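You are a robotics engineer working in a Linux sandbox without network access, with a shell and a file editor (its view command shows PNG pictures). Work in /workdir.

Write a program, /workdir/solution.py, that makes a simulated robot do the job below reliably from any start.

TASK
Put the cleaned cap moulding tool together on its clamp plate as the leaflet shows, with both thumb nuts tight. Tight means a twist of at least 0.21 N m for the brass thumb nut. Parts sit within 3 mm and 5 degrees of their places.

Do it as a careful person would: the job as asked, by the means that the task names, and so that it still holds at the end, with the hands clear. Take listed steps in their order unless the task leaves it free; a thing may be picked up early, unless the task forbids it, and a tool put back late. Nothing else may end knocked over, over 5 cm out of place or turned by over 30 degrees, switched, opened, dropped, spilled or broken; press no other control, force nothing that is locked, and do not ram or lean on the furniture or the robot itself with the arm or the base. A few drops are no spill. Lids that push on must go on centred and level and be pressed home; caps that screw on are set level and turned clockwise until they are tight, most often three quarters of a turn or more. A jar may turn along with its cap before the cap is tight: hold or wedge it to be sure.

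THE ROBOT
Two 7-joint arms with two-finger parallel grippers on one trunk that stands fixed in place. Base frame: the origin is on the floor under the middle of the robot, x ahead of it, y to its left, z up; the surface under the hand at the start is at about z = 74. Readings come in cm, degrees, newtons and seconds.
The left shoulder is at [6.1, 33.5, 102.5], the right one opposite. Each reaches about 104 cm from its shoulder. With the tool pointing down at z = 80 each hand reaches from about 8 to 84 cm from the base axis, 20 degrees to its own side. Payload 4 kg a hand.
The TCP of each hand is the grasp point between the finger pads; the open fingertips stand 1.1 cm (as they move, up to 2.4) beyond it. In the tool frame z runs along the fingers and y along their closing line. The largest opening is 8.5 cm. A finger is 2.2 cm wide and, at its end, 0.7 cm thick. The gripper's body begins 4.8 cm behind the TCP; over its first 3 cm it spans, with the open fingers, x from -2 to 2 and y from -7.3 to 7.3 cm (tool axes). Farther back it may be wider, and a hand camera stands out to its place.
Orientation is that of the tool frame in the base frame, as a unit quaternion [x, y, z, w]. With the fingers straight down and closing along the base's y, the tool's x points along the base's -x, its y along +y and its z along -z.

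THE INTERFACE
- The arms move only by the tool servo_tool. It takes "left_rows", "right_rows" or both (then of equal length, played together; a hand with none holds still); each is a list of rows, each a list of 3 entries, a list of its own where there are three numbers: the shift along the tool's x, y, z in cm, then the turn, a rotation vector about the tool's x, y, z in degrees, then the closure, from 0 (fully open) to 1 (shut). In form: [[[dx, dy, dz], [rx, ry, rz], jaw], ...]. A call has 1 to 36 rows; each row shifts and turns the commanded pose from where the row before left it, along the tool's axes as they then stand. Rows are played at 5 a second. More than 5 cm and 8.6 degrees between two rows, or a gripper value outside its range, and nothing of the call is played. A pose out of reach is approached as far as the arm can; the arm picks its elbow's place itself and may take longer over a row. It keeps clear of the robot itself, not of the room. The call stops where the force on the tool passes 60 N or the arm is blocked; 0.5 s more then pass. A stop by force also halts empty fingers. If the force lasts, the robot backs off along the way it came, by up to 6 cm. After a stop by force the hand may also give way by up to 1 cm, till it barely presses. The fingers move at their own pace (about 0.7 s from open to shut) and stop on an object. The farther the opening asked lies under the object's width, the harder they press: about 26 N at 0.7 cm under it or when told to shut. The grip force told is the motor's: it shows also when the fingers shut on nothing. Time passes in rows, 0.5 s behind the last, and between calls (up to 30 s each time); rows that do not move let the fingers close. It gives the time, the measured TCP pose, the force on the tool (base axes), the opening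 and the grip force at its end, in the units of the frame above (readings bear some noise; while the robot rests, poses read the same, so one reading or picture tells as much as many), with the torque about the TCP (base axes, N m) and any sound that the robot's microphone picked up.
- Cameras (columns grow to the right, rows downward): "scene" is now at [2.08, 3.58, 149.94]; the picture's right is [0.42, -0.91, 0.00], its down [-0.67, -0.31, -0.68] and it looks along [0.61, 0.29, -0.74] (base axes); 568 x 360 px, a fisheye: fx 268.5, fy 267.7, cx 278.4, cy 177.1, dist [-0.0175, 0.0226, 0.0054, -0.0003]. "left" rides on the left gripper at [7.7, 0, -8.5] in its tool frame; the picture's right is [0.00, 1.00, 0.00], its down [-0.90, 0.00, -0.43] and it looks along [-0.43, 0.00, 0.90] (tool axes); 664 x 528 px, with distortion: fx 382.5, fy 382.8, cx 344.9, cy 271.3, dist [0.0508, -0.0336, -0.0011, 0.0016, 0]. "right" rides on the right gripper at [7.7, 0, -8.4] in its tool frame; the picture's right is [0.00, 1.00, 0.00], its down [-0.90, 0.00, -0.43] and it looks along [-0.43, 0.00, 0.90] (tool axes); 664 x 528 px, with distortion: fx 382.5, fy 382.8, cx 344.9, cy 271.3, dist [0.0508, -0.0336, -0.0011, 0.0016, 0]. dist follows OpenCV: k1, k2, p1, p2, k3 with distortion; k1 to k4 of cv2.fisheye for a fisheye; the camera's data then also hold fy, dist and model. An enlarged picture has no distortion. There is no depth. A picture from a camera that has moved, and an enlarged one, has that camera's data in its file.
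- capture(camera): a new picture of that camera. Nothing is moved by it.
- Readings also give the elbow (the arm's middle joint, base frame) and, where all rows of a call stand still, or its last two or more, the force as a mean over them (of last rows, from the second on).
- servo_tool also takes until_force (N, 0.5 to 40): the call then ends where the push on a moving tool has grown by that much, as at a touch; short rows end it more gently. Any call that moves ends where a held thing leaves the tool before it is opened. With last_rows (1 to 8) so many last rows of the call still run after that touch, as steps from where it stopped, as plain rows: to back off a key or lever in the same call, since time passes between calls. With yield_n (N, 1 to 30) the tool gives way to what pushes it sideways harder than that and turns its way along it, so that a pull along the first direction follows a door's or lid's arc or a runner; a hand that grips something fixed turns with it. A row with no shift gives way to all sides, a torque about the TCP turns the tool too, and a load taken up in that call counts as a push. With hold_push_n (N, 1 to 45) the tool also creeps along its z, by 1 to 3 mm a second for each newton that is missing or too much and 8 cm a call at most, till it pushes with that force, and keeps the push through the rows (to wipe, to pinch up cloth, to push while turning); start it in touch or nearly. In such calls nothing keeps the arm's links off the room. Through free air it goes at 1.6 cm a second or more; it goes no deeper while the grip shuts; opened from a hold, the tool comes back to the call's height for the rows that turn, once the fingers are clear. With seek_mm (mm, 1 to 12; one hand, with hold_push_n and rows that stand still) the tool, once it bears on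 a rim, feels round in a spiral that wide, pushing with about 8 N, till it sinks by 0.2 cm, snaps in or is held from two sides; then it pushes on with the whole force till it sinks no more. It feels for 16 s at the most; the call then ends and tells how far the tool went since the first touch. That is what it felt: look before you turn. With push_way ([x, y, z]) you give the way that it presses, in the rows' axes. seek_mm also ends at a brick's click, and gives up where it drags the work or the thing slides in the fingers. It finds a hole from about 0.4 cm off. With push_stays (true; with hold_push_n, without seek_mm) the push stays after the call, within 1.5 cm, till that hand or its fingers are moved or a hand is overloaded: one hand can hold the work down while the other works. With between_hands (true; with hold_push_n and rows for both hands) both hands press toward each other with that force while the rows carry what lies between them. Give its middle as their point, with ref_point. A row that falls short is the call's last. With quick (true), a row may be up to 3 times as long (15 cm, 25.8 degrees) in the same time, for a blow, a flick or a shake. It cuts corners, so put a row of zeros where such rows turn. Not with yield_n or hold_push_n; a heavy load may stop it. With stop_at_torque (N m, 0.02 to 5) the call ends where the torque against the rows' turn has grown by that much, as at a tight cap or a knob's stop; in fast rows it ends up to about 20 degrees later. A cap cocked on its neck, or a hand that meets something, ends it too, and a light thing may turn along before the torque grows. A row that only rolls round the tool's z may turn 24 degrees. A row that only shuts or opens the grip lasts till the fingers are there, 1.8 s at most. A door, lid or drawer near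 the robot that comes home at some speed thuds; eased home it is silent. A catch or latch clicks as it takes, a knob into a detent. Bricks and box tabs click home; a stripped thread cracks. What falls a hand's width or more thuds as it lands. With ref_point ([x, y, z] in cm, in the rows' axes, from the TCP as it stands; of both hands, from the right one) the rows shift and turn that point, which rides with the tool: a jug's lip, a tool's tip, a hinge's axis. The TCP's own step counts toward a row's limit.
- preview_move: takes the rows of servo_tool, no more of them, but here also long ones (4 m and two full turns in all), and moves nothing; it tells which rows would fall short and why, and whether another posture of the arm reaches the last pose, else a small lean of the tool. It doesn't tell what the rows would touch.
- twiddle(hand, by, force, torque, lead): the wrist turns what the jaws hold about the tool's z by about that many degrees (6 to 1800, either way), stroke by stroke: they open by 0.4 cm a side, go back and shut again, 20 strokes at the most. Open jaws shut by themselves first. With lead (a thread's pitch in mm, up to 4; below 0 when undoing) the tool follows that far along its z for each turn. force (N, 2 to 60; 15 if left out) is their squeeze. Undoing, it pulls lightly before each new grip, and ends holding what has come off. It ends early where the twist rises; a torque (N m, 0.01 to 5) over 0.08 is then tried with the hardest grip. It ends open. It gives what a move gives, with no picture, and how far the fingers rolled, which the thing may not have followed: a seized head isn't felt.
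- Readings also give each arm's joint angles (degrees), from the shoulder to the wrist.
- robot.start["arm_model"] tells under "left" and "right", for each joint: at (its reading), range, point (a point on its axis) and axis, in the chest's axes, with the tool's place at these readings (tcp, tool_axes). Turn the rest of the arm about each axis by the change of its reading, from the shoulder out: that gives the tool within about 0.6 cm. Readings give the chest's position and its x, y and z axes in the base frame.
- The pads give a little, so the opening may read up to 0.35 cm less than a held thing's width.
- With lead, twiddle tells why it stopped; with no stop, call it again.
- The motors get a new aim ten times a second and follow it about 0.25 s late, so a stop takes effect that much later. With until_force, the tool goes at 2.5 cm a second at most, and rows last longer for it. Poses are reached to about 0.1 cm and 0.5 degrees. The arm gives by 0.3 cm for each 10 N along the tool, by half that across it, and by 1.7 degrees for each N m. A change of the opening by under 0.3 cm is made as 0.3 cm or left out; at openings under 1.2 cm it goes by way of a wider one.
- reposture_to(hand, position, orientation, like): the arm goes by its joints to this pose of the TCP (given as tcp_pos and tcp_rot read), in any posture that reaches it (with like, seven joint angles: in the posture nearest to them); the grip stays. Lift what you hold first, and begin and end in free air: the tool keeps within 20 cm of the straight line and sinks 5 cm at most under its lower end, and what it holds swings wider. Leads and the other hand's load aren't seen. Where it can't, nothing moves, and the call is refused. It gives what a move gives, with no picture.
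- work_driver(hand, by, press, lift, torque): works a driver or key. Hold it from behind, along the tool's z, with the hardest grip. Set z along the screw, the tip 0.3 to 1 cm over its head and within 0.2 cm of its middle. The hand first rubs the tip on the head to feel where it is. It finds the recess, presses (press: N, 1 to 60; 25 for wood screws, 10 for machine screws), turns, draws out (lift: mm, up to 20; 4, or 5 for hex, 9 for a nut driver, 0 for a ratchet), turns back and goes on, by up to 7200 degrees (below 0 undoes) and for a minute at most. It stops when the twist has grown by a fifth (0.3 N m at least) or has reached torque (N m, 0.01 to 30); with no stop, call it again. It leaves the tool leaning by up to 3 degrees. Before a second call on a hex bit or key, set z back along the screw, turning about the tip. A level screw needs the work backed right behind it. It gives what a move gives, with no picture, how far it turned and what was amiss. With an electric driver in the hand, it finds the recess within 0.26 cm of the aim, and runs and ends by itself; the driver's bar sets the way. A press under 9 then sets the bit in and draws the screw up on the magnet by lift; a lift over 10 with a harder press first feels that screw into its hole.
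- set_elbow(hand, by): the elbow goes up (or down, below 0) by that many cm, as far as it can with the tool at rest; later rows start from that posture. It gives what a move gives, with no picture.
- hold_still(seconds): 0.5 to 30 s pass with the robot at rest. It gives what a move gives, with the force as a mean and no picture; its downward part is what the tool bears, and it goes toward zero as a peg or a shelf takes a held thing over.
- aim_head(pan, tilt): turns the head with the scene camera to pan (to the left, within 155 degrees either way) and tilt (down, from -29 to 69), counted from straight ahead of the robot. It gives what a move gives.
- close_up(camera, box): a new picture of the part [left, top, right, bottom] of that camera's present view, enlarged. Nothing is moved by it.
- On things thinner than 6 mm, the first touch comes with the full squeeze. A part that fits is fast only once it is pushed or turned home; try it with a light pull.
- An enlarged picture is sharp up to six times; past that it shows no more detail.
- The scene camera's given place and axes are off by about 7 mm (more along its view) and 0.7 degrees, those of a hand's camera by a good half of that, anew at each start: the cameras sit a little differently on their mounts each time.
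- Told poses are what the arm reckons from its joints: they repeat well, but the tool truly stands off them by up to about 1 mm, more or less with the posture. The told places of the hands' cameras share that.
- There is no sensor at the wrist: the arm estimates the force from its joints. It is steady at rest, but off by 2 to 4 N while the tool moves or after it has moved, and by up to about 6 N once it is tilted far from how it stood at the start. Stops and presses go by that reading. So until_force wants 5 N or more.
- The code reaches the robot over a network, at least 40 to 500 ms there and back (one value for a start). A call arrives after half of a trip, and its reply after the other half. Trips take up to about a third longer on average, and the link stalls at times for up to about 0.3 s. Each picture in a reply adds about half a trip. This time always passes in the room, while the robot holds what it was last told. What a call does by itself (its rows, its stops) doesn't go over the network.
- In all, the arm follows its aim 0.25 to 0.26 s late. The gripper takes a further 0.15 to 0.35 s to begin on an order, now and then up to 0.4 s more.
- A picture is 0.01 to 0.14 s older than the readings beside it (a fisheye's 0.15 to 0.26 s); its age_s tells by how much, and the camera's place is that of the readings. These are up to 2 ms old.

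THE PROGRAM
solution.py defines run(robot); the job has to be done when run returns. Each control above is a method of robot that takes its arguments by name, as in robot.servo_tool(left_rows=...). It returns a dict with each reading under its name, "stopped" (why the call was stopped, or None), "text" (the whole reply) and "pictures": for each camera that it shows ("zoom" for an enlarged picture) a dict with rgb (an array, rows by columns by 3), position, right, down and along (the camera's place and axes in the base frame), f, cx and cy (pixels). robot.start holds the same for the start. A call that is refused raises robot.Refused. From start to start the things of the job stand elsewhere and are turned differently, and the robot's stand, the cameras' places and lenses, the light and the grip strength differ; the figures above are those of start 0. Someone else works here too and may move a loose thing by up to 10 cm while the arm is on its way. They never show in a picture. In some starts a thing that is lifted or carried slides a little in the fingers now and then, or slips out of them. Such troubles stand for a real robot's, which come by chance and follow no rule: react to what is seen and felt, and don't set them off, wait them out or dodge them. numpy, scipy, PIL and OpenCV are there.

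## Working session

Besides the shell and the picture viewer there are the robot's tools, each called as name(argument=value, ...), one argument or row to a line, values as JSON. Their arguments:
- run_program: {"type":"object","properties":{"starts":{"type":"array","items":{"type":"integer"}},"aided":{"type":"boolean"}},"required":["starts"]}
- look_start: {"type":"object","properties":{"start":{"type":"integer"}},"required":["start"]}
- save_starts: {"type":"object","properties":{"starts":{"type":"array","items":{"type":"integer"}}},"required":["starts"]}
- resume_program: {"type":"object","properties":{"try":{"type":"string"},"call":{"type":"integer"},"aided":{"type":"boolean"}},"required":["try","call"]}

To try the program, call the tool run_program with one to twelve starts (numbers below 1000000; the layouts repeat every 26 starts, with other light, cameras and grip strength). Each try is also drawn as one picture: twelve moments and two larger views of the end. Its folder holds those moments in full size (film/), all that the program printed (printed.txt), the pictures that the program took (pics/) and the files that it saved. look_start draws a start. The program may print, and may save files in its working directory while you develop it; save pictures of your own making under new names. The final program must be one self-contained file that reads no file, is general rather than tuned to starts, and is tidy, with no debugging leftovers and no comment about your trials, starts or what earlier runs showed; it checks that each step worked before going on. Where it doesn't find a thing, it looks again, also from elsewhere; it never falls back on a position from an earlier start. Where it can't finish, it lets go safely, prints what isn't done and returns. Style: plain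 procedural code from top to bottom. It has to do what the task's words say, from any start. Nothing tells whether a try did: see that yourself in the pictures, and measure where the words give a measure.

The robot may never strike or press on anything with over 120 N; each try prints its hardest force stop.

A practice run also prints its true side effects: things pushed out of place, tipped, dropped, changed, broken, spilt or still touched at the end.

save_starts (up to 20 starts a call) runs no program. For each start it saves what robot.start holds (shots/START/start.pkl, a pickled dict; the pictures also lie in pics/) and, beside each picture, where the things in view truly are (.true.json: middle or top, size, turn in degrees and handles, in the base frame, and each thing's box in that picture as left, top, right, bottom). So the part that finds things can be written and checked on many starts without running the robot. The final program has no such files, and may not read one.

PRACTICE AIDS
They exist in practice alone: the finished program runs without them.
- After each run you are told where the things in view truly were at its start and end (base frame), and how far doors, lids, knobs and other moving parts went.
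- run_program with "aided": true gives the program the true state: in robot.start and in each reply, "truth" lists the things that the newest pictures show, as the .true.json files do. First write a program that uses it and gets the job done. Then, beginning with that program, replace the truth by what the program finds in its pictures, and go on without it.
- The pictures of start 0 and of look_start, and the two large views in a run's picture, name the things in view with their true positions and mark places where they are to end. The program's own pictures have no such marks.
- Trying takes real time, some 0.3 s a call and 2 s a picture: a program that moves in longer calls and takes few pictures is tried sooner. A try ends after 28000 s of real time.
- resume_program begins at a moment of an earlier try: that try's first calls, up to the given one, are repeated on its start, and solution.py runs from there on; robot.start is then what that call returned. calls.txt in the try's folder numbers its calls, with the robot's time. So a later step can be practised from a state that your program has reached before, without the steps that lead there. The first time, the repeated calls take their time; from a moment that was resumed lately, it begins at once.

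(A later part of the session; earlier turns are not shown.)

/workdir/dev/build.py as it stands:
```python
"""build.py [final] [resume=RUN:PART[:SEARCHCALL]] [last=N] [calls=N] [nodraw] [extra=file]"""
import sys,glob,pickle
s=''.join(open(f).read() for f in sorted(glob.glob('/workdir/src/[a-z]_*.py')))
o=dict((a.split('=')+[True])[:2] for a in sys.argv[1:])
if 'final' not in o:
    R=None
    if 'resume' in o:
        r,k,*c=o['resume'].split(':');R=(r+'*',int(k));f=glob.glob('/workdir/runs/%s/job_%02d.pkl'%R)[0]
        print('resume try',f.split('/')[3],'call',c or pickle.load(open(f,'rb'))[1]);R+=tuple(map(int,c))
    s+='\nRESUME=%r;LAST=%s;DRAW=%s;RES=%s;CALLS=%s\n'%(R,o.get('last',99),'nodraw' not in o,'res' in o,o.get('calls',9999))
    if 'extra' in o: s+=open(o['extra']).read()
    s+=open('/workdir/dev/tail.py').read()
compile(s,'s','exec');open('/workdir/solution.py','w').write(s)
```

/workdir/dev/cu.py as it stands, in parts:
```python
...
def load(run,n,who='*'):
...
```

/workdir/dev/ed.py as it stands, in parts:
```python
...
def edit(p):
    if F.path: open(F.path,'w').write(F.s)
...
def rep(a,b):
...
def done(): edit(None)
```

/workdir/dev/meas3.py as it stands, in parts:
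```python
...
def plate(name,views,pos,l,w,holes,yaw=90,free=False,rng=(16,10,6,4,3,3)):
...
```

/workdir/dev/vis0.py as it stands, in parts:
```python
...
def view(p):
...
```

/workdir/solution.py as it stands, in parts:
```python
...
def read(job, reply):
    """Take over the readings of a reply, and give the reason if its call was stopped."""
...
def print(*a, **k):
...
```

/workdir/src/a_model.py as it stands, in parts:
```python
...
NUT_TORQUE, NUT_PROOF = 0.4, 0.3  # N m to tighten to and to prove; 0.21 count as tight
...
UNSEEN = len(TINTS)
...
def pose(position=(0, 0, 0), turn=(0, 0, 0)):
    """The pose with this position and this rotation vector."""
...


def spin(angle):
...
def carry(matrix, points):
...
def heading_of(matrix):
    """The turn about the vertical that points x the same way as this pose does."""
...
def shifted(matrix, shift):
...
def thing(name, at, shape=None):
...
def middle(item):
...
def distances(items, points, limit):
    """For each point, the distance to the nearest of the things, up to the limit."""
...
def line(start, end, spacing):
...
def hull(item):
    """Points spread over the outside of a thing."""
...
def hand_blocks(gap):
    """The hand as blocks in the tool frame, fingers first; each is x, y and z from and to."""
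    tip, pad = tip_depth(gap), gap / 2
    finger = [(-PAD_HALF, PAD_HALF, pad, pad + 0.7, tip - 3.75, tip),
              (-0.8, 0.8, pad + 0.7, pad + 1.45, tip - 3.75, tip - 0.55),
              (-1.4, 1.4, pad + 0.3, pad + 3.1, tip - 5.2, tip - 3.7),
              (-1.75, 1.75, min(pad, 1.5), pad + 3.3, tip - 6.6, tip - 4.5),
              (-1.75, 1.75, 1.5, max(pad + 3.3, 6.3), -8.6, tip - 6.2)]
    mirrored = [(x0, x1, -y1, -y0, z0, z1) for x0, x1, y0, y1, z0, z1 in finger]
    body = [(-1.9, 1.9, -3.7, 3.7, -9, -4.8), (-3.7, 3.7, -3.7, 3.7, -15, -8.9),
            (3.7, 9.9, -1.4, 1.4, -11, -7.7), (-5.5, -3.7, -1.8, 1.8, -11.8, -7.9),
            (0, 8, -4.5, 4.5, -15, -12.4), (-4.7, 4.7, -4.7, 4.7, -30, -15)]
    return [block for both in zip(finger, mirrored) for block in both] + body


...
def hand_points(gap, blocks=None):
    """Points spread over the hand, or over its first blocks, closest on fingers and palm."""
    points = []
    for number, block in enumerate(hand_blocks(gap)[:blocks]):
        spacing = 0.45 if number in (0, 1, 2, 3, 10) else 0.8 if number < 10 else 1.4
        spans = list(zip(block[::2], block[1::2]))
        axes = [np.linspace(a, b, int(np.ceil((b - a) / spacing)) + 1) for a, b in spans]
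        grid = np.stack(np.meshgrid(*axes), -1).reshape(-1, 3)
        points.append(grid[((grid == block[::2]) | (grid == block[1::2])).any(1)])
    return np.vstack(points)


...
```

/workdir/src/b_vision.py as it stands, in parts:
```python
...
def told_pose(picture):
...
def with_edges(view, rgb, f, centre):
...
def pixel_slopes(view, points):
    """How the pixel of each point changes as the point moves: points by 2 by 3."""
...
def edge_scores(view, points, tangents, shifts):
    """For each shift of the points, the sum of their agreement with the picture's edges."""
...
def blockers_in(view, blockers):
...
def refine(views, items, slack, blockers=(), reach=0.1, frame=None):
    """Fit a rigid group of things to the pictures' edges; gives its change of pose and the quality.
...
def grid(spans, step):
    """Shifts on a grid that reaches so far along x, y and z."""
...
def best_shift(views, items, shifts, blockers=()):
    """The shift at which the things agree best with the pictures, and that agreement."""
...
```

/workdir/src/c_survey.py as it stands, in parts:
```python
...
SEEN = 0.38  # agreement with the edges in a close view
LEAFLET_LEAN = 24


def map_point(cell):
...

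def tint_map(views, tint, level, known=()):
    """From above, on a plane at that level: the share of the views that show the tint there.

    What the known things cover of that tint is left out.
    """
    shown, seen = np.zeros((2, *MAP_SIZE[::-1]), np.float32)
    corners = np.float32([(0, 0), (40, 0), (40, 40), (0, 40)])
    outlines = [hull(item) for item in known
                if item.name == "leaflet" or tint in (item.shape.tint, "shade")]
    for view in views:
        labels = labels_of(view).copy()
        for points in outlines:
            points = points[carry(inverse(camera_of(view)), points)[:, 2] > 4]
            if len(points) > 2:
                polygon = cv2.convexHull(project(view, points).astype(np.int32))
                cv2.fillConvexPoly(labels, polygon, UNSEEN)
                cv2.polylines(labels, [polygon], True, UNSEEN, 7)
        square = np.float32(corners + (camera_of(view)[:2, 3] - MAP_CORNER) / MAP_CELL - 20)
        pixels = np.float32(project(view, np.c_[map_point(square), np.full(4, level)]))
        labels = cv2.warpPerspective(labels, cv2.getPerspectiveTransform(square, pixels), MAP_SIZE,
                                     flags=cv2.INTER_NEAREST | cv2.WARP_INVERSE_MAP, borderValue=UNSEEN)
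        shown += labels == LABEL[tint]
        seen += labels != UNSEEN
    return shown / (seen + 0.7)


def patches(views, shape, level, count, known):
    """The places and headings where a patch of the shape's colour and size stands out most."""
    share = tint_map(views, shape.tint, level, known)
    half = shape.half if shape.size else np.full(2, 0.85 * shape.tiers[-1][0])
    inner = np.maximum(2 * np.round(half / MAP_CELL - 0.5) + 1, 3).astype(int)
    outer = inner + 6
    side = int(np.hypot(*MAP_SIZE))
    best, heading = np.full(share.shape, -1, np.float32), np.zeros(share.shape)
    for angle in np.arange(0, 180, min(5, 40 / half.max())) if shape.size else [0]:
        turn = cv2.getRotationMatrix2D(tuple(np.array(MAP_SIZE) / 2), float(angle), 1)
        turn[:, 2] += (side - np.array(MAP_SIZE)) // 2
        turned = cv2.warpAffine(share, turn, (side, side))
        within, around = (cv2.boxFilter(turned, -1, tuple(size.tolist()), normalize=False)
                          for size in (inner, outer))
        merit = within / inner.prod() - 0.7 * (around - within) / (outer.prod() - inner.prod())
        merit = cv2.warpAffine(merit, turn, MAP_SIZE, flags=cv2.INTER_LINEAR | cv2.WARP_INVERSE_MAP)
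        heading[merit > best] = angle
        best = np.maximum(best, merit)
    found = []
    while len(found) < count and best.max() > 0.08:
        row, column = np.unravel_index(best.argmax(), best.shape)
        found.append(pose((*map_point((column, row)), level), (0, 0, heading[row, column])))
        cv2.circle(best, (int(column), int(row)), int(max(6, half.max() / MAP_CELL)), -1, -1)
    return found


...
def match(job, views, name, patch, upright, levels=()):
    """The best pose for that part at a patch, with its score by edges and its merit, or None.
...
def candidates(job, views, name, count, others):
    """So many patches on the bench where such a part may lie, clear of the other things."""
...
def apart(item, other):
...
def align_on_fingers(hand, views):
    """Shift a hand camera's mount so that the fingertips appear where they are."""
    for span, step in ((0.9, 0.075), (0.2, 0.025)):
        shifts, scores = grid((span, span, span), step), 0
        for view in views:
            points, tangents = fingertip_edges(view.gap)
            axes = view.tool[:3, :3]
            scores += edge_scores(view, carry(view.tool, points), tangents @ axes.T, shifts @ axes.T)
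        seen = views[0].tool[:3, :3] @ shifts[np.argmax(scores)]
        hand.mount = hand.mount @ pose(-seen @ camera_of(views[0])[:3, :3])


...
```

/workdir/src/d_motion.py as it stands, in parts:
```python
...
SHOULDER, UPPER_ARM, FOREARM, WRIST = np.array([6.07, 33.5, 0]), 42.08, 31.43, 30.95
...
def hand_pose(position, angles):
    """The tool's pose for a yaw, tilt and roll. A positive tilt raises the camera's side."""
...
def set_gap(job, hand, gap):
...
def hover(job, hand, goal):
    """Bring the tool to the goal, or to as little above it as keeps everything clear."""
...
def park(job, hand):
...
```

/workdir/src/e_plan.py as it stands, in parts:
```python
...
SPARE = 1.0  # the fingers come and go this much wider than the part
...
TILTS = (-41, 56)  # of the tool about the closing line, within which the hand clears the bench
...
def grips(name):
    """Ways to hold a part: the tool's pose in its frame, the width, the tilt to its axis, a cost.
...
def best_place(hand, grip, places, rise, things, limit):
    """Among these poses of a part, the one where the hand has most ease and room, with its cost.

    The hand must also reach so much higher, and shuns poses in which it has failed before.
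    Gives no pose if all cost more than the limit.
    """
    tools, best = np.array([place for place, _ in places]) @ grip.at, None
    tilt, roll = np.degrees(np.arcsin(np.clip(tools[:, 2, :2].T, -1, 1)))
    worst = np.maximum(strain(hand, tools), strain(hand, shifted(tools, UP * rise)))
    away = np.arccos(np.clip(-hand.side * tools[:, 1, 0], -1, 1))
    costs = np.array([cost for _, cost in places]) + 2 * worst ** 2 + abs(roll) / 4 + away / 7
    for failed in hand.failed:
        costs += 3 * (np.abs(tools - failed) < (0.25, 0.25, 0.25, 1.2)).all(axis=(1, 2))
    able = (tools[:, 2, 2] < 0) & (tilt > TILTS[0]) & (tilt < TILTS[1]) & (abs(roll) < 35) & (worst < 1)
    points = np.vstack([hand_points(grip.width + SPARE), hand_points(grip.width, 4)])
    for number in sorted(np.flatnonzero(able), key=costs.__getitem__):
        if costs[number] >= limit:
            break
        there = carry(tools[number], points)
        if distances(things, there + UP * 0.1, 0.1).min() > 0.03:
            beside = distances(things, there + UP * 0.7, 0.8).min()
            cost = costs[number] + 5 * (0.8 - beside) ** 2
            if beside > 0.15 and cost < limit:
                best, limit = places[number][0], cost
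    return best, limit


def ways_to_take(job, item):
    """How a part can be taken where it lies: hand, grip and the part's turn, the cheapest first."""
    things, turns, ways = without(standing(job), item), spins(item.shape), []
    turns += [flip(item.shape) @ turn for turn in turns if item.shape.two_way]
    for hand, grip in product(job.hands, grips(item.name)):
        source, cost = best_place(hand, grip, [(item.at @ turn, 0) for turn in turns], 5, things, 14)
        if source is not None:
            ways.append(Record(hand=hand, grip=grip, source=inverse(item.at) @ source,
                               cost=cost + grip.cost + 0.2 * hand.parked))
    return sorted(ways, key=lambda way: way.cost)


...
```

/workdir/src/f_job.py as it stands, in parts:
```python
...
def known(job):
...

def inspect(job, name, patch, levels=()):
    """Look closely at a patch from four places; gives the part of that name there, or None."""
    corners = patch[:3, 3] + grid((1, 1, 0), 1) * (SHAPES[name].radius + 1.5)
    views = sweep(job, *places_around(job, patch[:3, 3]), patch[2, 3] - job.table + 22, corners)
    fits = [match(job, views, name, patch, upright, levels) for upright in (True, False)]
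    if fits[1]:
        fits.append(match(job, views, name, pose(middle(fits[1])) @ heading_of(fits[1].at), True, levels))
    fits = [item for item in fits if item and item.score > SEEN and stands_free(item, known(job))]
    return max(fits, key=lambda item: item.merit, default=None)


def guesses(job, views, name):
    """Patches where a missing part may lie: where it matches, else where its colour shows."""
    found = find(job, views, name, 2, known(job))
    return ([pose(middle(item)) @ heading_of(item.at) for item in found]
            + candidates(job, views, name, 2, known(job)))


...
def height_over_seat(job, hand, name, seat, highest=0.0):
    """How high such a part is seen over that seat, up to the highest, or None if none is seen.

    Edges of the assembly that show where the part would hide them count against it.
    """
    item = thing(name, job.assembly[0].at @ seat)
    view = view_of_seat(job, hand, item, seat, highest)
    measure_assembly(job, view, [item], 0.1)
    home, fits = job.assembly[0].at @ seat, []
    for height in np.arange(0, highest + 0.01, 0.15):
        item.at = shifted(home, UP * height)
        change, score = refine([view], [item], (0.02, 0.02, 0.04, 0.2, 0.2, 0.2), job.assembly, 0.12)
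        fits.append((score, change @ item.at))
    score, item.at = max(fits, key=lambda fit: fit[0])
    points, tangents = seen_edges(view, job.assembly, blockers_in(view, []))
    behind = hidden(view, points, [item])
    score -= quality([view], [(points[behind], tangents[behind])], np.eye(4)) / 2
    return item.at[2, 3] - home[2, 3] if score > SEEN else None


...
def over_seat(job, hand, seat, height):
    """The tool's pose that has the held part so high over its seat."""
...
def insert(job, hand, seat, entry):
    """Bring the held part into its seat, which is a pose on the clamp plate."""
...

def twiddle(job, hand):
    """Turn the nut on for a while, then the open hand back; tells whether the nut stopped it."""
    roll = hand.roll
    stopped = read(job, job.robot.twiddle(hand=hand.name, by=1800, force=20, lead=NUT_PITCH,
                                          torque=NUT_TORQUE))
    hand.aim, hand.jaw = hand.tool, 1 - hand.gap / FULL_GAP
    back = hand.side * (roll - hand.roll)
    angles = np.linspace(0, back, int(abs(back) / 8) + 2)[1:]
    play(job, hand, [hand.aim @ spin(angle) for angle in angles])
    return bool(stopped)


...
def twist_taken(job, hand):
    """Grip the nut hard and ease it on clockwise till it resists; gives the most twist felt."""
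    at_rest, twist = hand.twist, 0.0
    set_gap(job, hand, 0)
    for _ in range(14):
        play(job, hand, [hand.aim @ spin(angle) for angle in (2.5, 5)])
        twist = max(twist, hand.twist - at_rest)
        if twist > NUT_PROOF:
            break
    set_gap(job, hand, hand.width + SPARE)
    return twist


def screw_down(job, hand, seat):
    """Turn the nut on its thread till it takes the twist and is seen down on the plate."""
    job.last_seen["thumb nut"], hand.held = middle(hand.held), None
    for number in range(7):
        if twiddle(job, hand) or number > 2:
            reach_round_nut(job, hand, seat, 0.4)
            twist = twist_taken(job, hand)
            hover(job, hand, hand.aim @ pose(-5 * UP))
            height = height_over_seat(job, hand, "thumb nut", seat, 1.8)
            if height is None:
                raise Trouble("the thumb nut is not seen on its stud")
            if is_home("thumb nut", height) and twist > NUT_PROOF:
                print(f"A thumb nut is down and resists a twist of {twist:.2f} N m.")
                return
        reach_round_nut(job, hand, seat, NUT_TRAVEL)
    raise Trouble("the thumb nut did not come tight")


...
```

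```bash
cd /workdir; awk 'length>100{print FILENAME":"FNR": "$0}' src/*.py; python -m pyflakes --version 2>/dev/null; python dev/build.py final; python - <<'E'
import ast,re
s=open('/workdir/solution.py').read();t=ast.parse(s)
names=[n.name for n in t.body if isinstance(n,(ast.FunctionDef,ast.ClassDef))]+[x.id for n in t.body if isinstance(n,ast.Assign) for tg in n.targets for x in ast.walk(tg) if isinstance(x,ast.Name)]
print('unused',[n for n in names if len(re.findall(r'\b'+n+r'\b',s))<2])
print('dups',[n for n in set(names) if names.count(n)>1])
# locals shadowing module functions
for f in t.body:
    if isinstance(f,ast.FunctionDef):
        loc={x.id for x in ast.walk(f) if isinstance(x,ast.Name) and isinstance(x.ctx,ast.Store)}|{a.arg for a in f.args.args}
        sh=loc&set(names)
        if sh: print(f.name,sh)
E
```

```text
src/a_model.py:258:             curves += [line((*a, z), (*b, z), spacing) for a, b in zip(corners, np.roll(corners, 1, 0))]
src/a_model.py:259:         curves += [line((*a, 0), (*a, shape.height - shape.bevel), spacing) for a in signs * shape.half]
src/b_vision.py:19:     return with_edges(Record(hand=hand, tool=tool, gap=gap, told=told_pose(picture)), rgb, f, centre)
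src/b_vision.py:141:     tried = pixels + (shifts @ pixel_slopes(view, points).reshape(-1, 3).T).reshape(len(shifts), -1, 2)
src/b_vision.py:158:     merit = np.where((here >= before) & (here > after), here / (here + 2 * view.faint) * nearness, 0)
src/b_vision.py:187:     total = sum(edge_scores(view, carry(change, points), tangents @ change[:3, :3].T, np.zeros((1, 3)))[0]
src/c_survey.py:33:                                      flags=cv2.INTER_NEAREST | cv2.WARP_INVERSE_MAP, borderValue=UNSEEN)
src/c_survey.py:101:     ribs = [thing("rib", plate.at @ pose((side * x, 0, level - plate.at[2, 3]))) for side in (-1, 1)]
src/c_survey.py:172:     return distances(others, carry(patch, [(0, 0, -0.3), (0, 0, -shape.height / 2)]), 1).max() > 0.35
src/c_survey.py:191:                     found = [other for other in found if other.merit > item.merit or apart(item, other)]
src/c_survey.py:217:     """The leaflet, from the white strip where it stands behind the mat, as a list of one or none."""
src/c_survey.py:245:             tiers = [(radius - inset, 0, top) for inset, top in ((0.3, 2), (1.5, 4.5), (4, 7), (7, 9.5))
src/c_survey.py:258:             scores += edge_scores(view, carry(view.tool, points), tangents @ axes.T, shifts @ axes.T)
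src/d_motion.py:33:     along = np.clip((UPPER_ARM ** 2 - FOREARM ** 2 + reach ** 2) / (2 * reach), 0, UPPER_ARM)[:, None]
src/e_plan.py:71:     able = (tools[:, 2, 2] < 0) & (tilt > TILTS[0]) & (tilt < TILTS[1]) & (abs(roll) < 35) & (worst < 1)
src/e_plan.py:90:         source, cost = best_place(hand, grip, [(item.at @ turn, 0) for turn in turns], 5, things, 14)
src/e_plan.py:98:     """The cheapest of these ways that takes the part to one of the goals (pose and cost), or None."""
src/f_job.py:84:         fits.append(match(job, views, name, pose(middle(fits[1])) @ heading_of(fits[1].at), True, levels))
src/f_job.py:173:     shift, _ = best_shift([rough], job.assembly, grid((0.5, 0.5, 0), 0.04), blockers_in(view, others))
src/f_job.py:218:         change, score = refine([view], [item], (0.02, 0.02, 0.04, 0.2, 0.2, 0.2), job.assembly, 0.12)
src/f_job.py:348:         hover(job, hand, shifted(over_seat(job, hand, seat, clear + 1.5), -aside * np.sign(aside[0])))
src/f_job.py:471:     """Look for a missing part, over its seat if it was last seen there; tells whether it is home."""
src/f_job.py:567:     to_do = [(name, pose((x, 0, level)), entry) for name, seats, level, entry in STEPS for x in seats]
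unused ['run']
dups []
hand_blocks {'body'}
hand_points {'grid'}
tint_map {'known'}
patches {'known'}
twist_taken {'twist'}
screw_down {'twist'}
```

```bash
cd /workdir; python - <<'E'
import sys;sys.path.insert(0,'dev')
from ed import *
edit('src/a_model.py')
rep('''            curves += [line((*a, z), (*b, z), spacing) for a, b in zip(corners, np.roll(corners, 1, 0))]
        curves += [line((*a, 0), (*a, shape.height - shape.bevel), spacing) for a in signs * shape.half]
''','''            curves += [line((*a, z), (*b, z), spacing)
                       for a, b in zip(corners, np.roll(corners, 1, 0))]
        curves += [line((*a, 0), (*a, shape.height - shape.bevel), spacing)
                   for a in signs * shape.half]
''')
rep('''    body = [(-1.9, 1.9, -3.7, 3.7, -9, -4.8), (-3.7, 3.7, -3.7, 3.7, -15, -8.9),
            (3.7, 9.9, -1.4, 1.4, -11, -7.7), (-5.5, -3.7, -1.8, 1.8, -11.8, -7.9),
            (0, 8, -4.5, 4.5, -15, -12.4), (-4.7, 4.7, -4.7, 4.7, -30, -15)]
    return [block for both in zip(finger, mirrored) for block in both] + body
''','''    rest = [(-1.9, 1.9, -3.7, 3.7, -9, -4.8), (-3.7, 3.7, -3.7, 3.7, -15, -8.9),
            (3.7, 9.9, -1.4, 1.4, -11, -7.7), (-5.5, -3.7, -1.8, 1.8, -11.8, -7.9),
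            (0, 8, -4.5, 4.5, -15, -12.4), (-4.7, 4.7, -4.7, 4.7, -30, -15)]
    return [block for both in zip(finger, mirrored) for block in both] + rest
''')
rep('''        grid = np.stack(np.meshgrid(*axes), -1).reshape(-1, 3)
        points.append(grid[((grid == block[::2]) | (grid == block[1::2])).any(1)])
''','''        nodes = np.stack(np.meshgrid(*axes), -1).reshape(-1, 3)
        points.append(nodes[((nodes == block[::2]) | (nodes == block[1::2])).any(1)])
''')
edit('src/b_vision.py')
rep('''    return with_edges(Record(hand=hand, tool=tool, gap=gap, told=told_pose(picture)), rgb, f, centre)
''','''    view = Record(hand=hand, tool=tool, gap=gap, told=told_pose(picture))
    return with_edges(view, rgb, f, centre)
''')
rep('''    tried = pixels + (shifts @ pixel_slopes(view, points).reshape(-1, 3).T).reshape(len(shifts), -1, 2)
''','''    moves = shifts @ pixel_slopes(view, points).reshape(-1, 3).T
    tried = pixels + moves.reshape(len(shifts), -1, 2)
''')
rep('''    merit = np.where((here >= before) & (here > after), here / (here + 2 * view.faint) * nearness, 0)
''','''    is_peak = (here >= before) & (here > after)
    merit = np.where(is_peak, here / (here + 2 * view.faint) * nearness, 0)
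''')
rep('''    total = sum(edge_scores(view, carry(change, points), tangents @ change[:3, :3].T, np.zeros((1, 3)))[0]
''','''    in_place = np.zeros((1, 3))
    total = sum(edge_scores(view, carry(change, points), tangents @ change[:3, :3].T, in_place)[0]
''')
edit('src/c_survey.py')
rep('''def tint_map(views, tint, level, known=()):''','''def tint_map(views, tint, level, others=()):''')
rep('''    What the known things cover of that tint is left out.''','''    What the other things cover of that tint is left out.''')
rep('''[hull(item) for item in known
''','''[hull(item) for item in others
''')
rep('''def patches(views, shape, level, count, known):''','''def patches(views, shape, level, count, others):''')
rep('''tint_map(views, shape.tint, level, known)''','''tint_map(views, shape.tint, level, others)''')
rep('''                                     flags=cv2.INTER_NEAREST | cv2.WARP_INVERSE_MAP, borderValue=UNSEEN)
''','''                                     flags=cv2.INTER_NEAREST | cv2.WARP_INVERSE_MAP,
                                     borderValue=UNSEEN)
''')
rep('''    ribs = [thing("rib", plate.at @ pose((side * x, 0, level - plate.at[2, 3]))) for side in (-1, 1)]
''','''    ribs = [thing("rib", plate.at @ pose((side * x, 0, level - plate.at[2, 3])))
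            for side in (-1, 1)]
''')
rep('''    return distances(others, carry(patch, [(0, 0, -0.3), (0, 0, -shape.height / 2)]), 1).max() > 0.35
''','''    inside = carry(patch, [(0, 0, -0.3), (0, 0, -shape.height / 2)])
    return distances(others, inside, 1).max() > 0.35
''')
rep('''                    found = [other for other in found if other.merit > item.merit or apart(item, other)]
''','''                    found = [other for other in found
                             if other.merit > item.merit or apart(item, other)]
''')
rep('''"""The leaflet, from the white strip where it stands behind the mat, as a list of one or none."""''','''"""The leaflet, from its white strip behind the mat, as a list of one or none."""''')
rep('''            tiers = [(radius - inset, 0, top) for inset, top in ((0.3, 2), (1.5, 4.5), (4, 7), (7, 9.5))
                     if radius > inset + 0.4]
''','''            tiers = [(radius - inset, 0, top) for inset, top in MOUND if radius > inset + 0.4]
''')
rep('''LEAFLET_LEAN = 24
''','''LEAFLET_LEAN = 24
MOUND = ((0.3, 2), (1.5, 4.5), (4, 7), (7, 9.5))  # how high cloth may lie so far in from its edge
''')
rep('''            axes = view.tool[:3, :3]
            scores += edge_scores(view, carry(view.tool, points), tangents @ axes.T, shifts @ axes.T)
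''','''            axes = view.tool[:3, :3].T
            scores += edge_scores(view, carry(view.tool, points), tangents @ axes, shifts @ axes)
''')
edit('src/d_motion.py')
rep('''    along = np.clip((UPPER_ARM ** 2 - FOREARM ** 2 + reach ** 2) / (2 * reach), 0, UPPER_ARM)[:, None]
''','''    along = (UPPER_ARM ** 2 - FOREARM ** 2 + reach ** 2) / (2 * reach)
    along = np.clip(along, 0, UPPER_ARM)[:, None]
''')
edit('src/e_plan.py')
rep('''    able = (tools[:, 2, 2] < 0) & (tilt > TILTS[0]) & (tilt < TILTS[1]) & (abs(roll) < 35) & (worst < 1)
''','''    downward = (tools[:, 2, 2] < 0) & (tilt > TILTS[0]) & (tilt < TILTS[1]) & (abs(roll) < 35)
''')
rep('''np.flatnonzero(able)''','''np.flatnonzero(downward & (worst < 1))''')
rep('''    for hand, grip in product(job.hands, grips(item.name)):
        source, cost = best_place(hand, grip, [(item.at @ turn, 0) for turn in turns], 5, things, 14)
''','''    places = [(item.at @ turn, 0) for turn in turns]
    for hand, grip in product(job.hands, grips(item.name)):
        source, cost = best_place(hand, grip, places, 5, things, 14)
''')
rep('''"""The cheapest of these ways that takes the part to one of the goals (pose and cost), or None."""''','''"""The cheapest of these ways to take the part to one of the goals (pose, cost), or None."""''')
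edit('src/f_job.py')
rep('''        fits.append(match(job, views, name, pose(middle(fits[1])) @ heading_of(fits[1].at), True, levels))
''','''        fits.append(match(job, views, name, patch_of(fits[1]), True, levels))
''')
rep('''def inspect(job, name, patch, levels=()):''','''def patch_of(item):
    return pose(middle(item)) @ heading_of(item.at)


def inspect(job, name, patch, levels=()):''')
rep('''    return ([pose(middle(item)) @ heading_of(item.at) for item in found]
            + candidates(job, views, name, 2, known(job)))
''','''    return [patch_of(item) for item in found] + candidates(job, views, name, 2, known(job))
''')
rep('''    shift, _ = best_shift([rough], job.assembly, grid((0.5, 0.5, 0), 0.04), blockers_in(view, others))
''','''    shifts = grid((0.5, 0.5, 0), 0.04)
    shift, _ = best_shift([rough], job.assembly, shifts, blockers_in(view, others))
''')
rep('''    home, fits = job.assembly[0].at @ seat, []
''','''    home, slack, fits = job.assembly[0].at @ seat, (0.02, 0.02, 0.04, 0.2, 0.2, 0.2), []
''')
rep('''refine([view], [item], (0.02, 0.02, 0.04, 0.2, 0.2, 0.2), job.assembly, 0.12)''','''refine([view], [item], slack, job.assembly, 0.12)''')
rep('''        hover(job, hand, shifted(over_seat(job, hand, seat, clear + 1.5), -aside * np.sign(aside[0])))
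''','''        above = over_seat(job, hand, seat, clear + 1.5)
        hover(job, hand, shifted(above, -aside * np.sign(aside[0])))
''')
rep('''"""Look for a missing part, over its seat if it was last seen there; tells whether it is home."""''','''"""Look for a missing part, over its seat if it was last seen there; tells if it is home."""''')
rep('''    to_do = [(name, pose((x, 0, level)), entry) for name, seats, level, entry in STEPS for x in seats]
''','''    to_do = [(name, pose((x, 0, level)), entry)
             for name, seats, level, entry in STEPS for x in seats]
''')
rep('''def twiddle(job, hand):
    """Turn the nut on for a while, then the open hand back; tells whether the nut stopped it."""
    roll = hand.roll
''','''def twiddle(job, hand, roll):
    """Turn the nut on for a while, then the wrist back to that roll; tells if the nut resisted."""
''')
rep('''    at_rest, twist = hand.twist, 0.0
''','''    at_rest, most = hand.twist, 0.0
''')
rep('''        twist = max(twist, hand.twist - at_rest)
        if twist > NUT_PROOF:
            break
    set_gap(job, hand, hand.width + SPARE)
    return twist
''','''        most = max(most, hand.twist - at_rest)
        if most > NUT_PROOF:
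            break
    set_gap(job, hand, hand.width + SPARE)
    return most
''')
rep('''    for number in range(7):
        if twiddle(job, hand) or number > 2:''','''    roll = hand.roll
    for number in range(7):
        if twiddle(job, hand, roll) or number > 2:''')
rep('''            twist = twist_taken(job, hand)''','''            taken = twist_taken(job, hand)''')
rep('''and twist > NUT_PROOF:
                print(f"A thumb nut is down and resists a twist of {twist:.2f} N m.")''','''and taken > NUT_PROOF:
                print(f"A thumb nut is down and resists a twist of {taken:.2f} N m.")''')
done()
E
awk 'length>100{print FILENAME":"FNR": "$0}' src/*.py; python dev/build.py final; wc -l solution.py
cat > /tmp/mock.py <<'E'
import sys,pickle,numpy as np
sys.path.insert(0,'/workdir');import solution as S
from scipy.spatial.transform import Rotation as R
for run,k,name in (('023_start17',19,'right'),('023_start17',20,'left')):
    class U(pickle.Unpickler):
        def find_class(s,m,n):
            return super().find_class(m,n)
    job,_=U(open('/workdir/runs/%s/job_%02d.pkl'%(run,k),'rb')).load()
    hand=[h for h in job.hands if h.name==name][0]
    seat=S.pose((9*hand.side,0,9.0))
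    class Robot:
        T={h.name:h.tool.copy() for h in job.hands};j7=60.;n=0;gap=2.9;tw=0
        def reply(s,stopped=None):
            d={'stopped':stopped}
            for h,T in s.T.items():
                d.update({h+'_tcp_pos':T[:3,3].tolist(),h+'_tcp_rot':R.from_matrix(T[:3,:3]).as_quat().tolist(),h+'_finger_gap':s.gap,h+'_moment':[0,0,s.tw],h+'_joint angles':[0]*6+[s.j7]})
            return d
        def servo_tool(s,**k):
            for sh,tu,jaw in k[name+'_rows']:
                assert np.linalg.norm(tu)<8.6 and np.linalg.norm(sh)<5 and 0<=jaw<=1
                s.T[name]=s.T[name]@S.pose(sh,tu);s.j7+=hand.side*tu[2];s.gap=max(2.9,8.5*(1-jaw))
            s.tw=0.4*(s.gap<3 and s.n>3 and abs(s.j7-60)>20)
            print('  servo',len(k[name+'_rows']),'z %.2f j7 %.0f gap %.1f'%(s.T[name][2,3],s.j7,s.gap),end=';');return s.reply()
        def twiddle(s,**k):
            s.n+=1;a=hand.side*(172*hand.side-s.j7);s.T[name]=s.T[name]@S.spin(a);s.j7+=hand.side*a;s.gap=4.2
            print('\ntwiddle',s.n,s.j7,end='');return s.reply('twist' if s.n>2 else None)
    job.robot=r=Robot()
    r.T[name]=S.hand_pose(S.carry(job.assembly[0].at@seat,(0,0,3.2)),(90*hand.side,0,0))
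    hand.held=S.thing('thumb nut',job.assembly[0].at@seat);hand.hold=np.eye(4);hand.width=2.96
    S.read(job,r.reply());hand.aim=hand.tool
    S.height_over_seat=lambda *a:0.05
    S.screw_down(job,hand,seat);S.park(job,hand);print()
E
OMP_NUM_THREADS=1 python /tmp/mock.py | cut -c1-700
```

```text
1919 solution.py

twiddle 1 -172.0  servo 30 z 87.40 j7 60 gap 4.2;  servo 1 z 87.40 j7 60 gap 4.2;
twiddle 2 -172.0  servo 30 z 87.40 j7 60 gap 4.2;  servo 1 z 87.40 j7 60 gap 4.2;
twiddle 3 -172.0  servo 30 z 87.40 j7 60 gap 4.2;  servo 1 z 87.04 j7 60 gap 4.2;  servo 1 z 87.04 j7 60 gap 2.9;  servo 2 z 87.04 j7 55 gap 2.9;  servo 2 z 87.04 j7 50 gap 2.9;  servo 2 z 87.04 j7 45 gap 2.9;  servo 2 z 87.04 j7 40 gap 2.9;  servo 2 z 87.04 j7 35 gap 2.9;  servo 2 z 87.04 j7 30 gap 2.9;  servo 2 z 87.04 j7 25 gap 2.9;  servo 2 z 87.04 j7 20 gap 2.9;  servo 2 z 87.04 j7 15 gap 2.9;  servo 2 z 87.04 j7 10 gap 2.9;  servo 2 z 87.04 j7 5 gap 2.9;  servo 2 z 87.04 j7 0 gap 2.9;  servo 2 z 87.04 j7 -5 gap 2.9;  servo 2 z 87.04 j7 -10 gap 2.9;  servo 1 z 87.04 j7 -10 gap 4.0;  servo 6 z 92.04 j7 -10 gap 4.0;  servo 12 z 87.40 j7 -10 gap 4.0;
twiddle 4 -172.0  servo 30 z 87.40 j7 60 gap 4.2;  servo 1 z 87.04 j7 60 gap 4.2;  servo 1 z 87.04 j7 60 gap 2.9;  servo 2 z 87.04 j7 55 gap 2.9;  servo 2 z 87.04 j7 50 gap 2.9;  servo 2 z 87.04 j7 45 gap 2.9;  servo 2 z 87.04 j7 40 gap 2.9;  servo 2 z 87.04 j7 35 gap 2.9;  servo 1 z 87.04 j7 35 gap 4.0;  servo 6 z 92.04 j7 35 gap 4.0;A thumb nut is down and resists a twist of 0.40 N m.
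  servo 14 z 99.85 j7 60 gap 4.0;

twiddle 1 172.0  servo 15 z 87.43 j7 60 gap 4.2;  servo 1 z 87.43 j7 60 gap 4.2;
twiddle 2 172.0  servo 15 z 87.43 j7 60 gap 4.2;  servo 1 z 87.43 j7 60 gap 4.2;
twiddle 3 172.0  servo 15 z 87.43 j7 60 gap 4.2;  servo 1 z 87.07 j7 60 gap 4.2;  servo 1 z 87.07 j7 60 gap 2.9;  servo 2 z 87.07 j7 65 gap 2.9;  servo 2 z 87.07 j7 70 gap 2.9;  servo 2 z 87.07 j7 75 gap 2.9;  servo 2 z 87.07 j7 80 gap 2.9;  servo 2 z 87.07 j7 85 gap 2.9;  servo 2 z 87.07 j7 90 gap 2.9;  servo 2 z 87.07 j7 95 gap 2.9;  servo 2 z 87.07 j7 100 gap 2.9;  servo 2 z 87.07 j7 105 gap 2.9;  servo 2 z 87.07 j7 110 gap 2.9;  servo 2 z 87.07 j7 115 gap 2.9;  servo 2 z 87.07 j7 120 gap 2.9;  servo 2 z 87.07 j7 125 gap 2.9;  servo 2 z 87.07 j7 130 gap 2.9;  servo 1 z 87.07 j7 130 gap 4.0;  servo 6 z 92.07 j7 130 gap 4.0;  servo 12 z 87.43 j7 130 gap 4.0;
twiddle 4 172.0  servo 15 z 87.43 j7 60 gap 4.2;  servo 1 z 87.07 j7 60 gap 4.2;  servo 1 z 87.07 j7 60 gap 2.9;  servo 2 z 87.07 j7 65 gap 2.9;  servo 2 z 87.07 j7 70 gap 2.9;  servo 2 z 87.07 j7 75 gap 2.9;  servo 2 z 87.07 j7 80 gap 2.9;  servo 2 z 87.07 j7 85 gap 2.9;  servo 1 z 87.07 j7 85 gap 4.0;  servo 6 z 92.07 j7 85 gap 4.0;A thumb nut is down and resists a twist of 0.40 N m.
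  servo 12 z 99.85 j7 60 gap 4.0;
```

```bash
cd /workdir; python dev/build.py final; cp solution.py /tmp/final_v1.py; md5sum solution.py
```

```text
24afe86e5ba431fcde69518185cc177b  solution.py
```

run_program(
  starts=[19,53,55,58],
)

```text
start 19: the program ran to its end; ended at 1041 s after 351 calls; force stops 0; side effects: none; picture: runs/025_start19/film.png
truly, at the start (base frame, cm): ejector plate middle [53.7, 18.5, 76.5], turned -90.0 degrees; retainer plate middle [52.2, -7.0, 76.4], turned -90.0 degrees; core plate middle [63.2, 18.5, 76.8], turned -90.0 degrees; cavity plate middle [73.0, 18.5, 77.0], turned -90.0 degrees; riser block middle [52.2, 5.8, 77.2], turned -90.0 degrees; ejector pin middle [74.0, -29.9, 78.4], turned -90.0 degrees; return spring middle [74.5, -19.9, 76.3], turned -69.0 degrees; core insert middle [70.1, -22.4, 76.2], turned -52.0 degrees; stripper ring middle [66.4, -37.7, 75.6], turned -156.0 degrees; cavity insert middle [60.0, -28.9, 76.2], turned 72.0 degrees; riser block middle [54.4, -21.9, 77.2], turned -100.0 degrees; ejector pin middle [74.0, -40.7, 78.4], turned -90.0 degrees; return spring middle [72.7, -33.9, 76.3], turned -85.0 degrees; core insert middle [66.9, -31.5, 76.2], turned 20.0 degrees; stripper ring middle [86.9, -34.5, 74.4], turned -136.0 degrees; cavity insert middle [73.6, -47.9, 75.0], turned 50.0 degrees
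truly, at the end (base frame, cm): ejector plate middle [64.2, -6.9, 77.1], turned -90.0 degrees; retainer plate middle [64.2, -6.9, 78.0], turned -90.0 degrees; core plate middle [64.2, -7.0, 81.4], turned -90.0 degrees; cavity plate middle [64.2, -6.9, 83.2], turned -90.0 degrees; riser block middle [64.2, 2.1, 78.6], turned -90.0 degrees; ejector pin middle [64.2, -3.3, 80.3], turned -60.0 degrees; core insert middle [64.2, -3.3, 82.5], turned -52.0 degrees; stripper ring middle [64.2, -10.5, 82.6], turned -157.0 degrees; cavity insert middle [64.2, -3.3, 84.2], turned 71.0 degrees; riser block middle [64.2, -15.9, 78.6], turned -90.0 degrees; ejector pin middle [64.2, -10.5, 80.3], turned -119.0 degrees; core insert middle [64.2, -10.5, 82.5], turned 19.0 degrees; stripper ring middle [64.2, -3.3, 82.6], turned -46.0 degrees; cavity insert middle [64.2, -10.5, 84.2], turned 50.0 degrees; sprue bush middle [64.2, -6.9, 84.0], turned -57.0 degrees; locating ring middle [64.1, -6.8, 84.7], turned -89.0 degrees
A thumb nut is down and resists a twist of 0.36 N m.
A thumb nut is down and resists a twist of 0.38 N m.
The tool is assembled and both thumb nuts are tight.

start 53: the program ran to its end; ended at 1466 s after 504 calls; force stops 0; side effects: none; picture: runs/025_start53/film.png
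truly, at the start (base frame, cm): ejector plate middle [53.7, 28.5, 76.5], turned -90.0 degrees; retainer plate middle [52.2, 3.0, 76.4], turned -90.0 degrees; core plate middle [63.2, 28.5, 76.8], turned -90.0 degrees; cavity plate middle [73.0, 28.5, 77.0], turned -90.0 degrees; riser block middle [54.1, 17.3, 77.2], turned 85.0 degrees; return spring middle [74.4, -10.2, 76.3], turned 71.0 degrees; core insert middle [69.9, -15.3, 76.2], turned 145.0 degrees; cavity insert middle [50.7, -8.2, 76.2], turned -19.0 degrees; riser block middle [50.7, -17.6, 77.2], turned 120.0 degrees; core insert middle [65.1, -19.0, 76.2], turned 11.0 degrees; stripper ring middle [82.0, -23.1, 74.4], turned -131.0 degrees; cavity insert middle [44.4, -37.0, 75.0], turned 40.0 degrees; sprue bush middle [57.7, -0.8, 76.8], turned 89.0 degrees; locating ring middle [51.9, -25.5, 75.7], turned -29.0 degrees; brass thumb nut middle [58.6, -25.2, 75.9], turned 5.0 degrees; clamp plate middle [64.2, 3.0, 80.6], turned -90.0 degrees
truly, at the end (base frame, cm): ejector plate middle [64.3, 3.0, 77.1], turned -90.0 degrees; retainer plate middle [64.3, 3.0, 78.0], turned -90.0 degrees; core plate middle [64.3, 3.0, 81.4], turned -90.0 degrees; cavity plate middle [64.3, 3.0, 83.2], turned -90.0 degrees; riser block middle [64.3, 12.0, 78.6], turned 90.0 degrees; cavity insert middle [64.3, -0.6, 84.2], turned -18.0 degrees; riser block middle [64.3, -6.0, 78.6], turned 90.0 degrees; cavity insert middle [64.3, 6.6, 84.2], turned -56.0 degrees; sprue bush middle [64.3, 3.0, 84.0], turned -1.0 degrees; locating ring middle [64.3, 3.1, 84.7], turned -45.0 degrees; brass thumb nut middle [64.2, 12.0, 84.9], turned -147.0 degrees; brass thumb nut middle [64.2, -6.0, 84.9], turned -156.0 degrees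; blue t-shirt middle [59.3, -47.1, 78.6], its own corners (two of the hem, then the upper outer ends) [[63.6, -37.3, 74.2], [61.8, -40.5, 74.1], [55.4, -37.4, 77.1], [56.8, -37.5, 74.4]], the middle of its top edge [57.2, -52.9, 81.9], 12% lying open; folded blue t-shirt middle [63.1, -74.9, 76.9], turned -89.0 degrees; folded blue t-shirt middle [64.8, -74.4, 74.9], turned -91.0 degrees
A thumb nut is down and resists a twist of 0.50 N m.
Trying again: the thumb nut slipped out of the fingers.
Trying again: row 1 steps farther than a row can; nothing moved.
Trying again: row 1 steps farther than a row can; nothing moved.
A thumb nut is down and resists a twist of 0.38 N m.
The tool is assembled and both thumb nuts are tight.

start 55: the program ran to its end; ended at 1387 s after 465 calls; force stops 0; side effects: none; picture: runs/025_start55/film.png
truly, at the start (base frame, cm): ejector plate middle [53.7, 28.5, 76.5], turned -90.0 degrees; retainer plate middle [52.2, 3.0, 76.4], turned -90.0 degrees; core plate middle [63.2, 28.5, 76.8], turned -90.0 degrees; cavity plate middle [73.0, 28.5, 77.0], turned -90.0 degrees; riser block middle [56.1, 14.6, 77.2], turned 178.0 degrees; ejector pin middle [74.0, -19.9, 78.4], turned -90.0 degrees; return spring middle [66.4, -15.6, 76.3], turned 149.0 degrees; core insert middle [75.3, 8.2, 76.2], turned -14.0 degrees; stripper ring middle [67.2, -25.3, 75.6], turned -90.0 degrees; cavity insert middle [60.4, -19.9, 76.2], turned -90.0 degrees; riser block middle [53.4, -8.7, 77.2], turned 8.0 degrees; ejector pin middle [74.0, -30.7, 78.4], turned -90.0 degrees; return spring middle [72.0, -25.1, 76.3], turned -14.0 degrees; core insert middle [68.9, -20.5, 76.2], turned -106.0 degrees; stripper ring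 middle [78.3, -24.6, 75.2], turned 24.0 degrees; cavity insert middle [69.2, -30.3, 76.2], turned -96.0 degrees
truly, at the end (base frame, cm): ejector plate middle [64.2, 3.0, 77.1], turned -90.0 degrees; retainer plate middle [64.2, 3.0, 78.0], turned -90.0 degrees; core plate middle [64.2, 3.0, 81.4], turned -90.0 degrees; cavity plate middle [64.3, 3.0, 83.2], turned -90.0 degrees; riser block middle [64.3, 12.0, 78.6], turned 90.0 degrees; ejector pin middle [64.2, 6.6, 80.3], turned -87.0 degrees; core insert middle [64.2, 6.5, 82.5], turned -79.0 degrees; stripper ring middle [64.2, -0.5, 82.6], turned -90.0 degrees; cavity insert middle [64.2, 6.6, 84.2], turned -135.0 degrees; riser block middle [64.2, -6.0, 78.6], turned 90.0 degrees; ejector pin middle [64.2, -0.6, 80.3], turned -60.0 degrees; core insert middle [64.2, -0.6, 82.5], turned -106.0 degrees; stripper ring middle [64.2, 6.5, 82.6], turned 146.0 degrees; cavity insert middle [64.3, -0.5, 84.2], turned -101.0 degrees; locating ring middle [64.3, 3.1, 84.7], turned -90.0 degrees; brass thumb nut middle [64.2, 12.0, 84.9], turned -141.0 degrees
Trying again: the riser block is no longer where it was.
Trying again: the core insert slipped out of the fingers.
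Trying again: the thumb nut is no longer where it was.
A thumb nut is down and resists a twist of 0.33 N m.
A thumb nut is down and resists a twist of 0.36 N m.
The tool is assembled and both thumb nuts are tight.

start 58: the program ran to its end; ended at 1590 s after 574 calls; force stops 0; side effects: none; picture: runs/025_start58/film.png
truly, at the start (base frame, cm): ejector plate middle [53.7, 28.5, 76.5], turned -90.0 degrees; retainer plate middle [52.2, 3.0, 76.4], turned -90.0 degrees; core plate middle [63.2, 28.5, 76.8], turned -90.0 degrees; cavity plate middle [73.0, 28.5, 77.0], turned -90.0 degrees; riser block middle [55.7, 15.5, 77.2], turned 166.0 degrees; ejector pin middle [74.0, -19.9, 78.4], turned -90.0 degrees; core insert middle [69.8, -12.3, 76.2], turned -128.0 degrees; stripper ring middle [61.3, -25.8, 75.6], turned -37.0 degrees; cavity insert middle [60.4, -19.9, 76.2], turned -90.0 degrees; riser block middle [52.2, -9.8, 77.2], turned -90.0 degrees; ejector pin middle [74.0, -30.7, 78.4], turned -90.0 degrees; return spring middle [74.0, -25.3, 76.3], turned -90.0 degrees; core insert middle [70.1, -20.8, 76.2], turned -171.0 degrees; stripper ring middle [67.9, -34.5, 75.2], turned 104.0 degrees; cavity insert middle [79.2, -30.2, 75.1], turned 113.0 degrees; sprue bush middle [75.5, -10.0, 76.8], turned -31.0 degrees
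truly, at the end (base frame, cm): ejector plate middle [64.3, 3.1, 77.1], turned -90.0 degrees; retainer plate middle [64.3, 3.1, 78.0], turned -90.0 degrees; core plate middle [64.2, 3.1, 81.4], turned -90.0 degrees; cavity plate middle [73.0, 28.5, 77.0], turned -90.0 degrees; riser block middle [64.2, 12.0, 78.6], turned 90.0 degrees; core insert middle [52.2, 14.9, 76.2], turned -133.0 degrees; cavity insert middle [60.4, -19.9, 76.2], turned -90.0 degrees; riser block middle [64.3, -5.9, 78.6], turned -90.0 degrees; ejector pin middle [64.3, -0.5, 80.3], turned -95.0 degrees; core insert middle [40.2, -1.0, 75.1], turned -104.0 degrees; stripper ring middle [68.0, -34.7, 75.1], turned 109.0 degrees; cavity insert middle [79.3, -30.2, 75.1], turned 113.0 degrees; sprue bush middle [75.5, -10.0, 76.8], turned -31.0 degrees; locating ring middle [51.5, -14.5, 75.7], turned -169.0 degrees; brass thumb nut middle [54.3, -22.3, 75.9], turned 29.0 degrees; brass thumb nut middle [54.4, -33.6, 75.9], turned -176.0 degrees
Trying again: the ejector pin slipped out of the fingers.
Trying again: the core plate slipped out of the fingers.
Trying again: the core insert did not go home.
Trying again: the core insert slipped out of the fingers.
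Trying again: the core insert did not go home.
Trying again: the core insert slipped out of the fingers.
Trying again: the core insert did not go home.
Trying again: the core insert did not go home.
Trying again: the core insert did not go home.
Trying again: the core insert did not go home.
Trying again: the core insert did not go home.
Trying again: the core insert did not go home.
Trying again: the core insert did not go home.
Trying again: the core insert did not go home.
Stopped: the core insert could not be fitted. Not fitted: core insert, core insert, stripper ring, stripper ring, cavity plate, sprue bush, cavity insert, cavity insert, locating ring, thumb nut, thumb nut.
```

```bash
cd /workdir; ls runs | tail -4
```

```text
025_start19
025_start53
025_start55
025_start58
```

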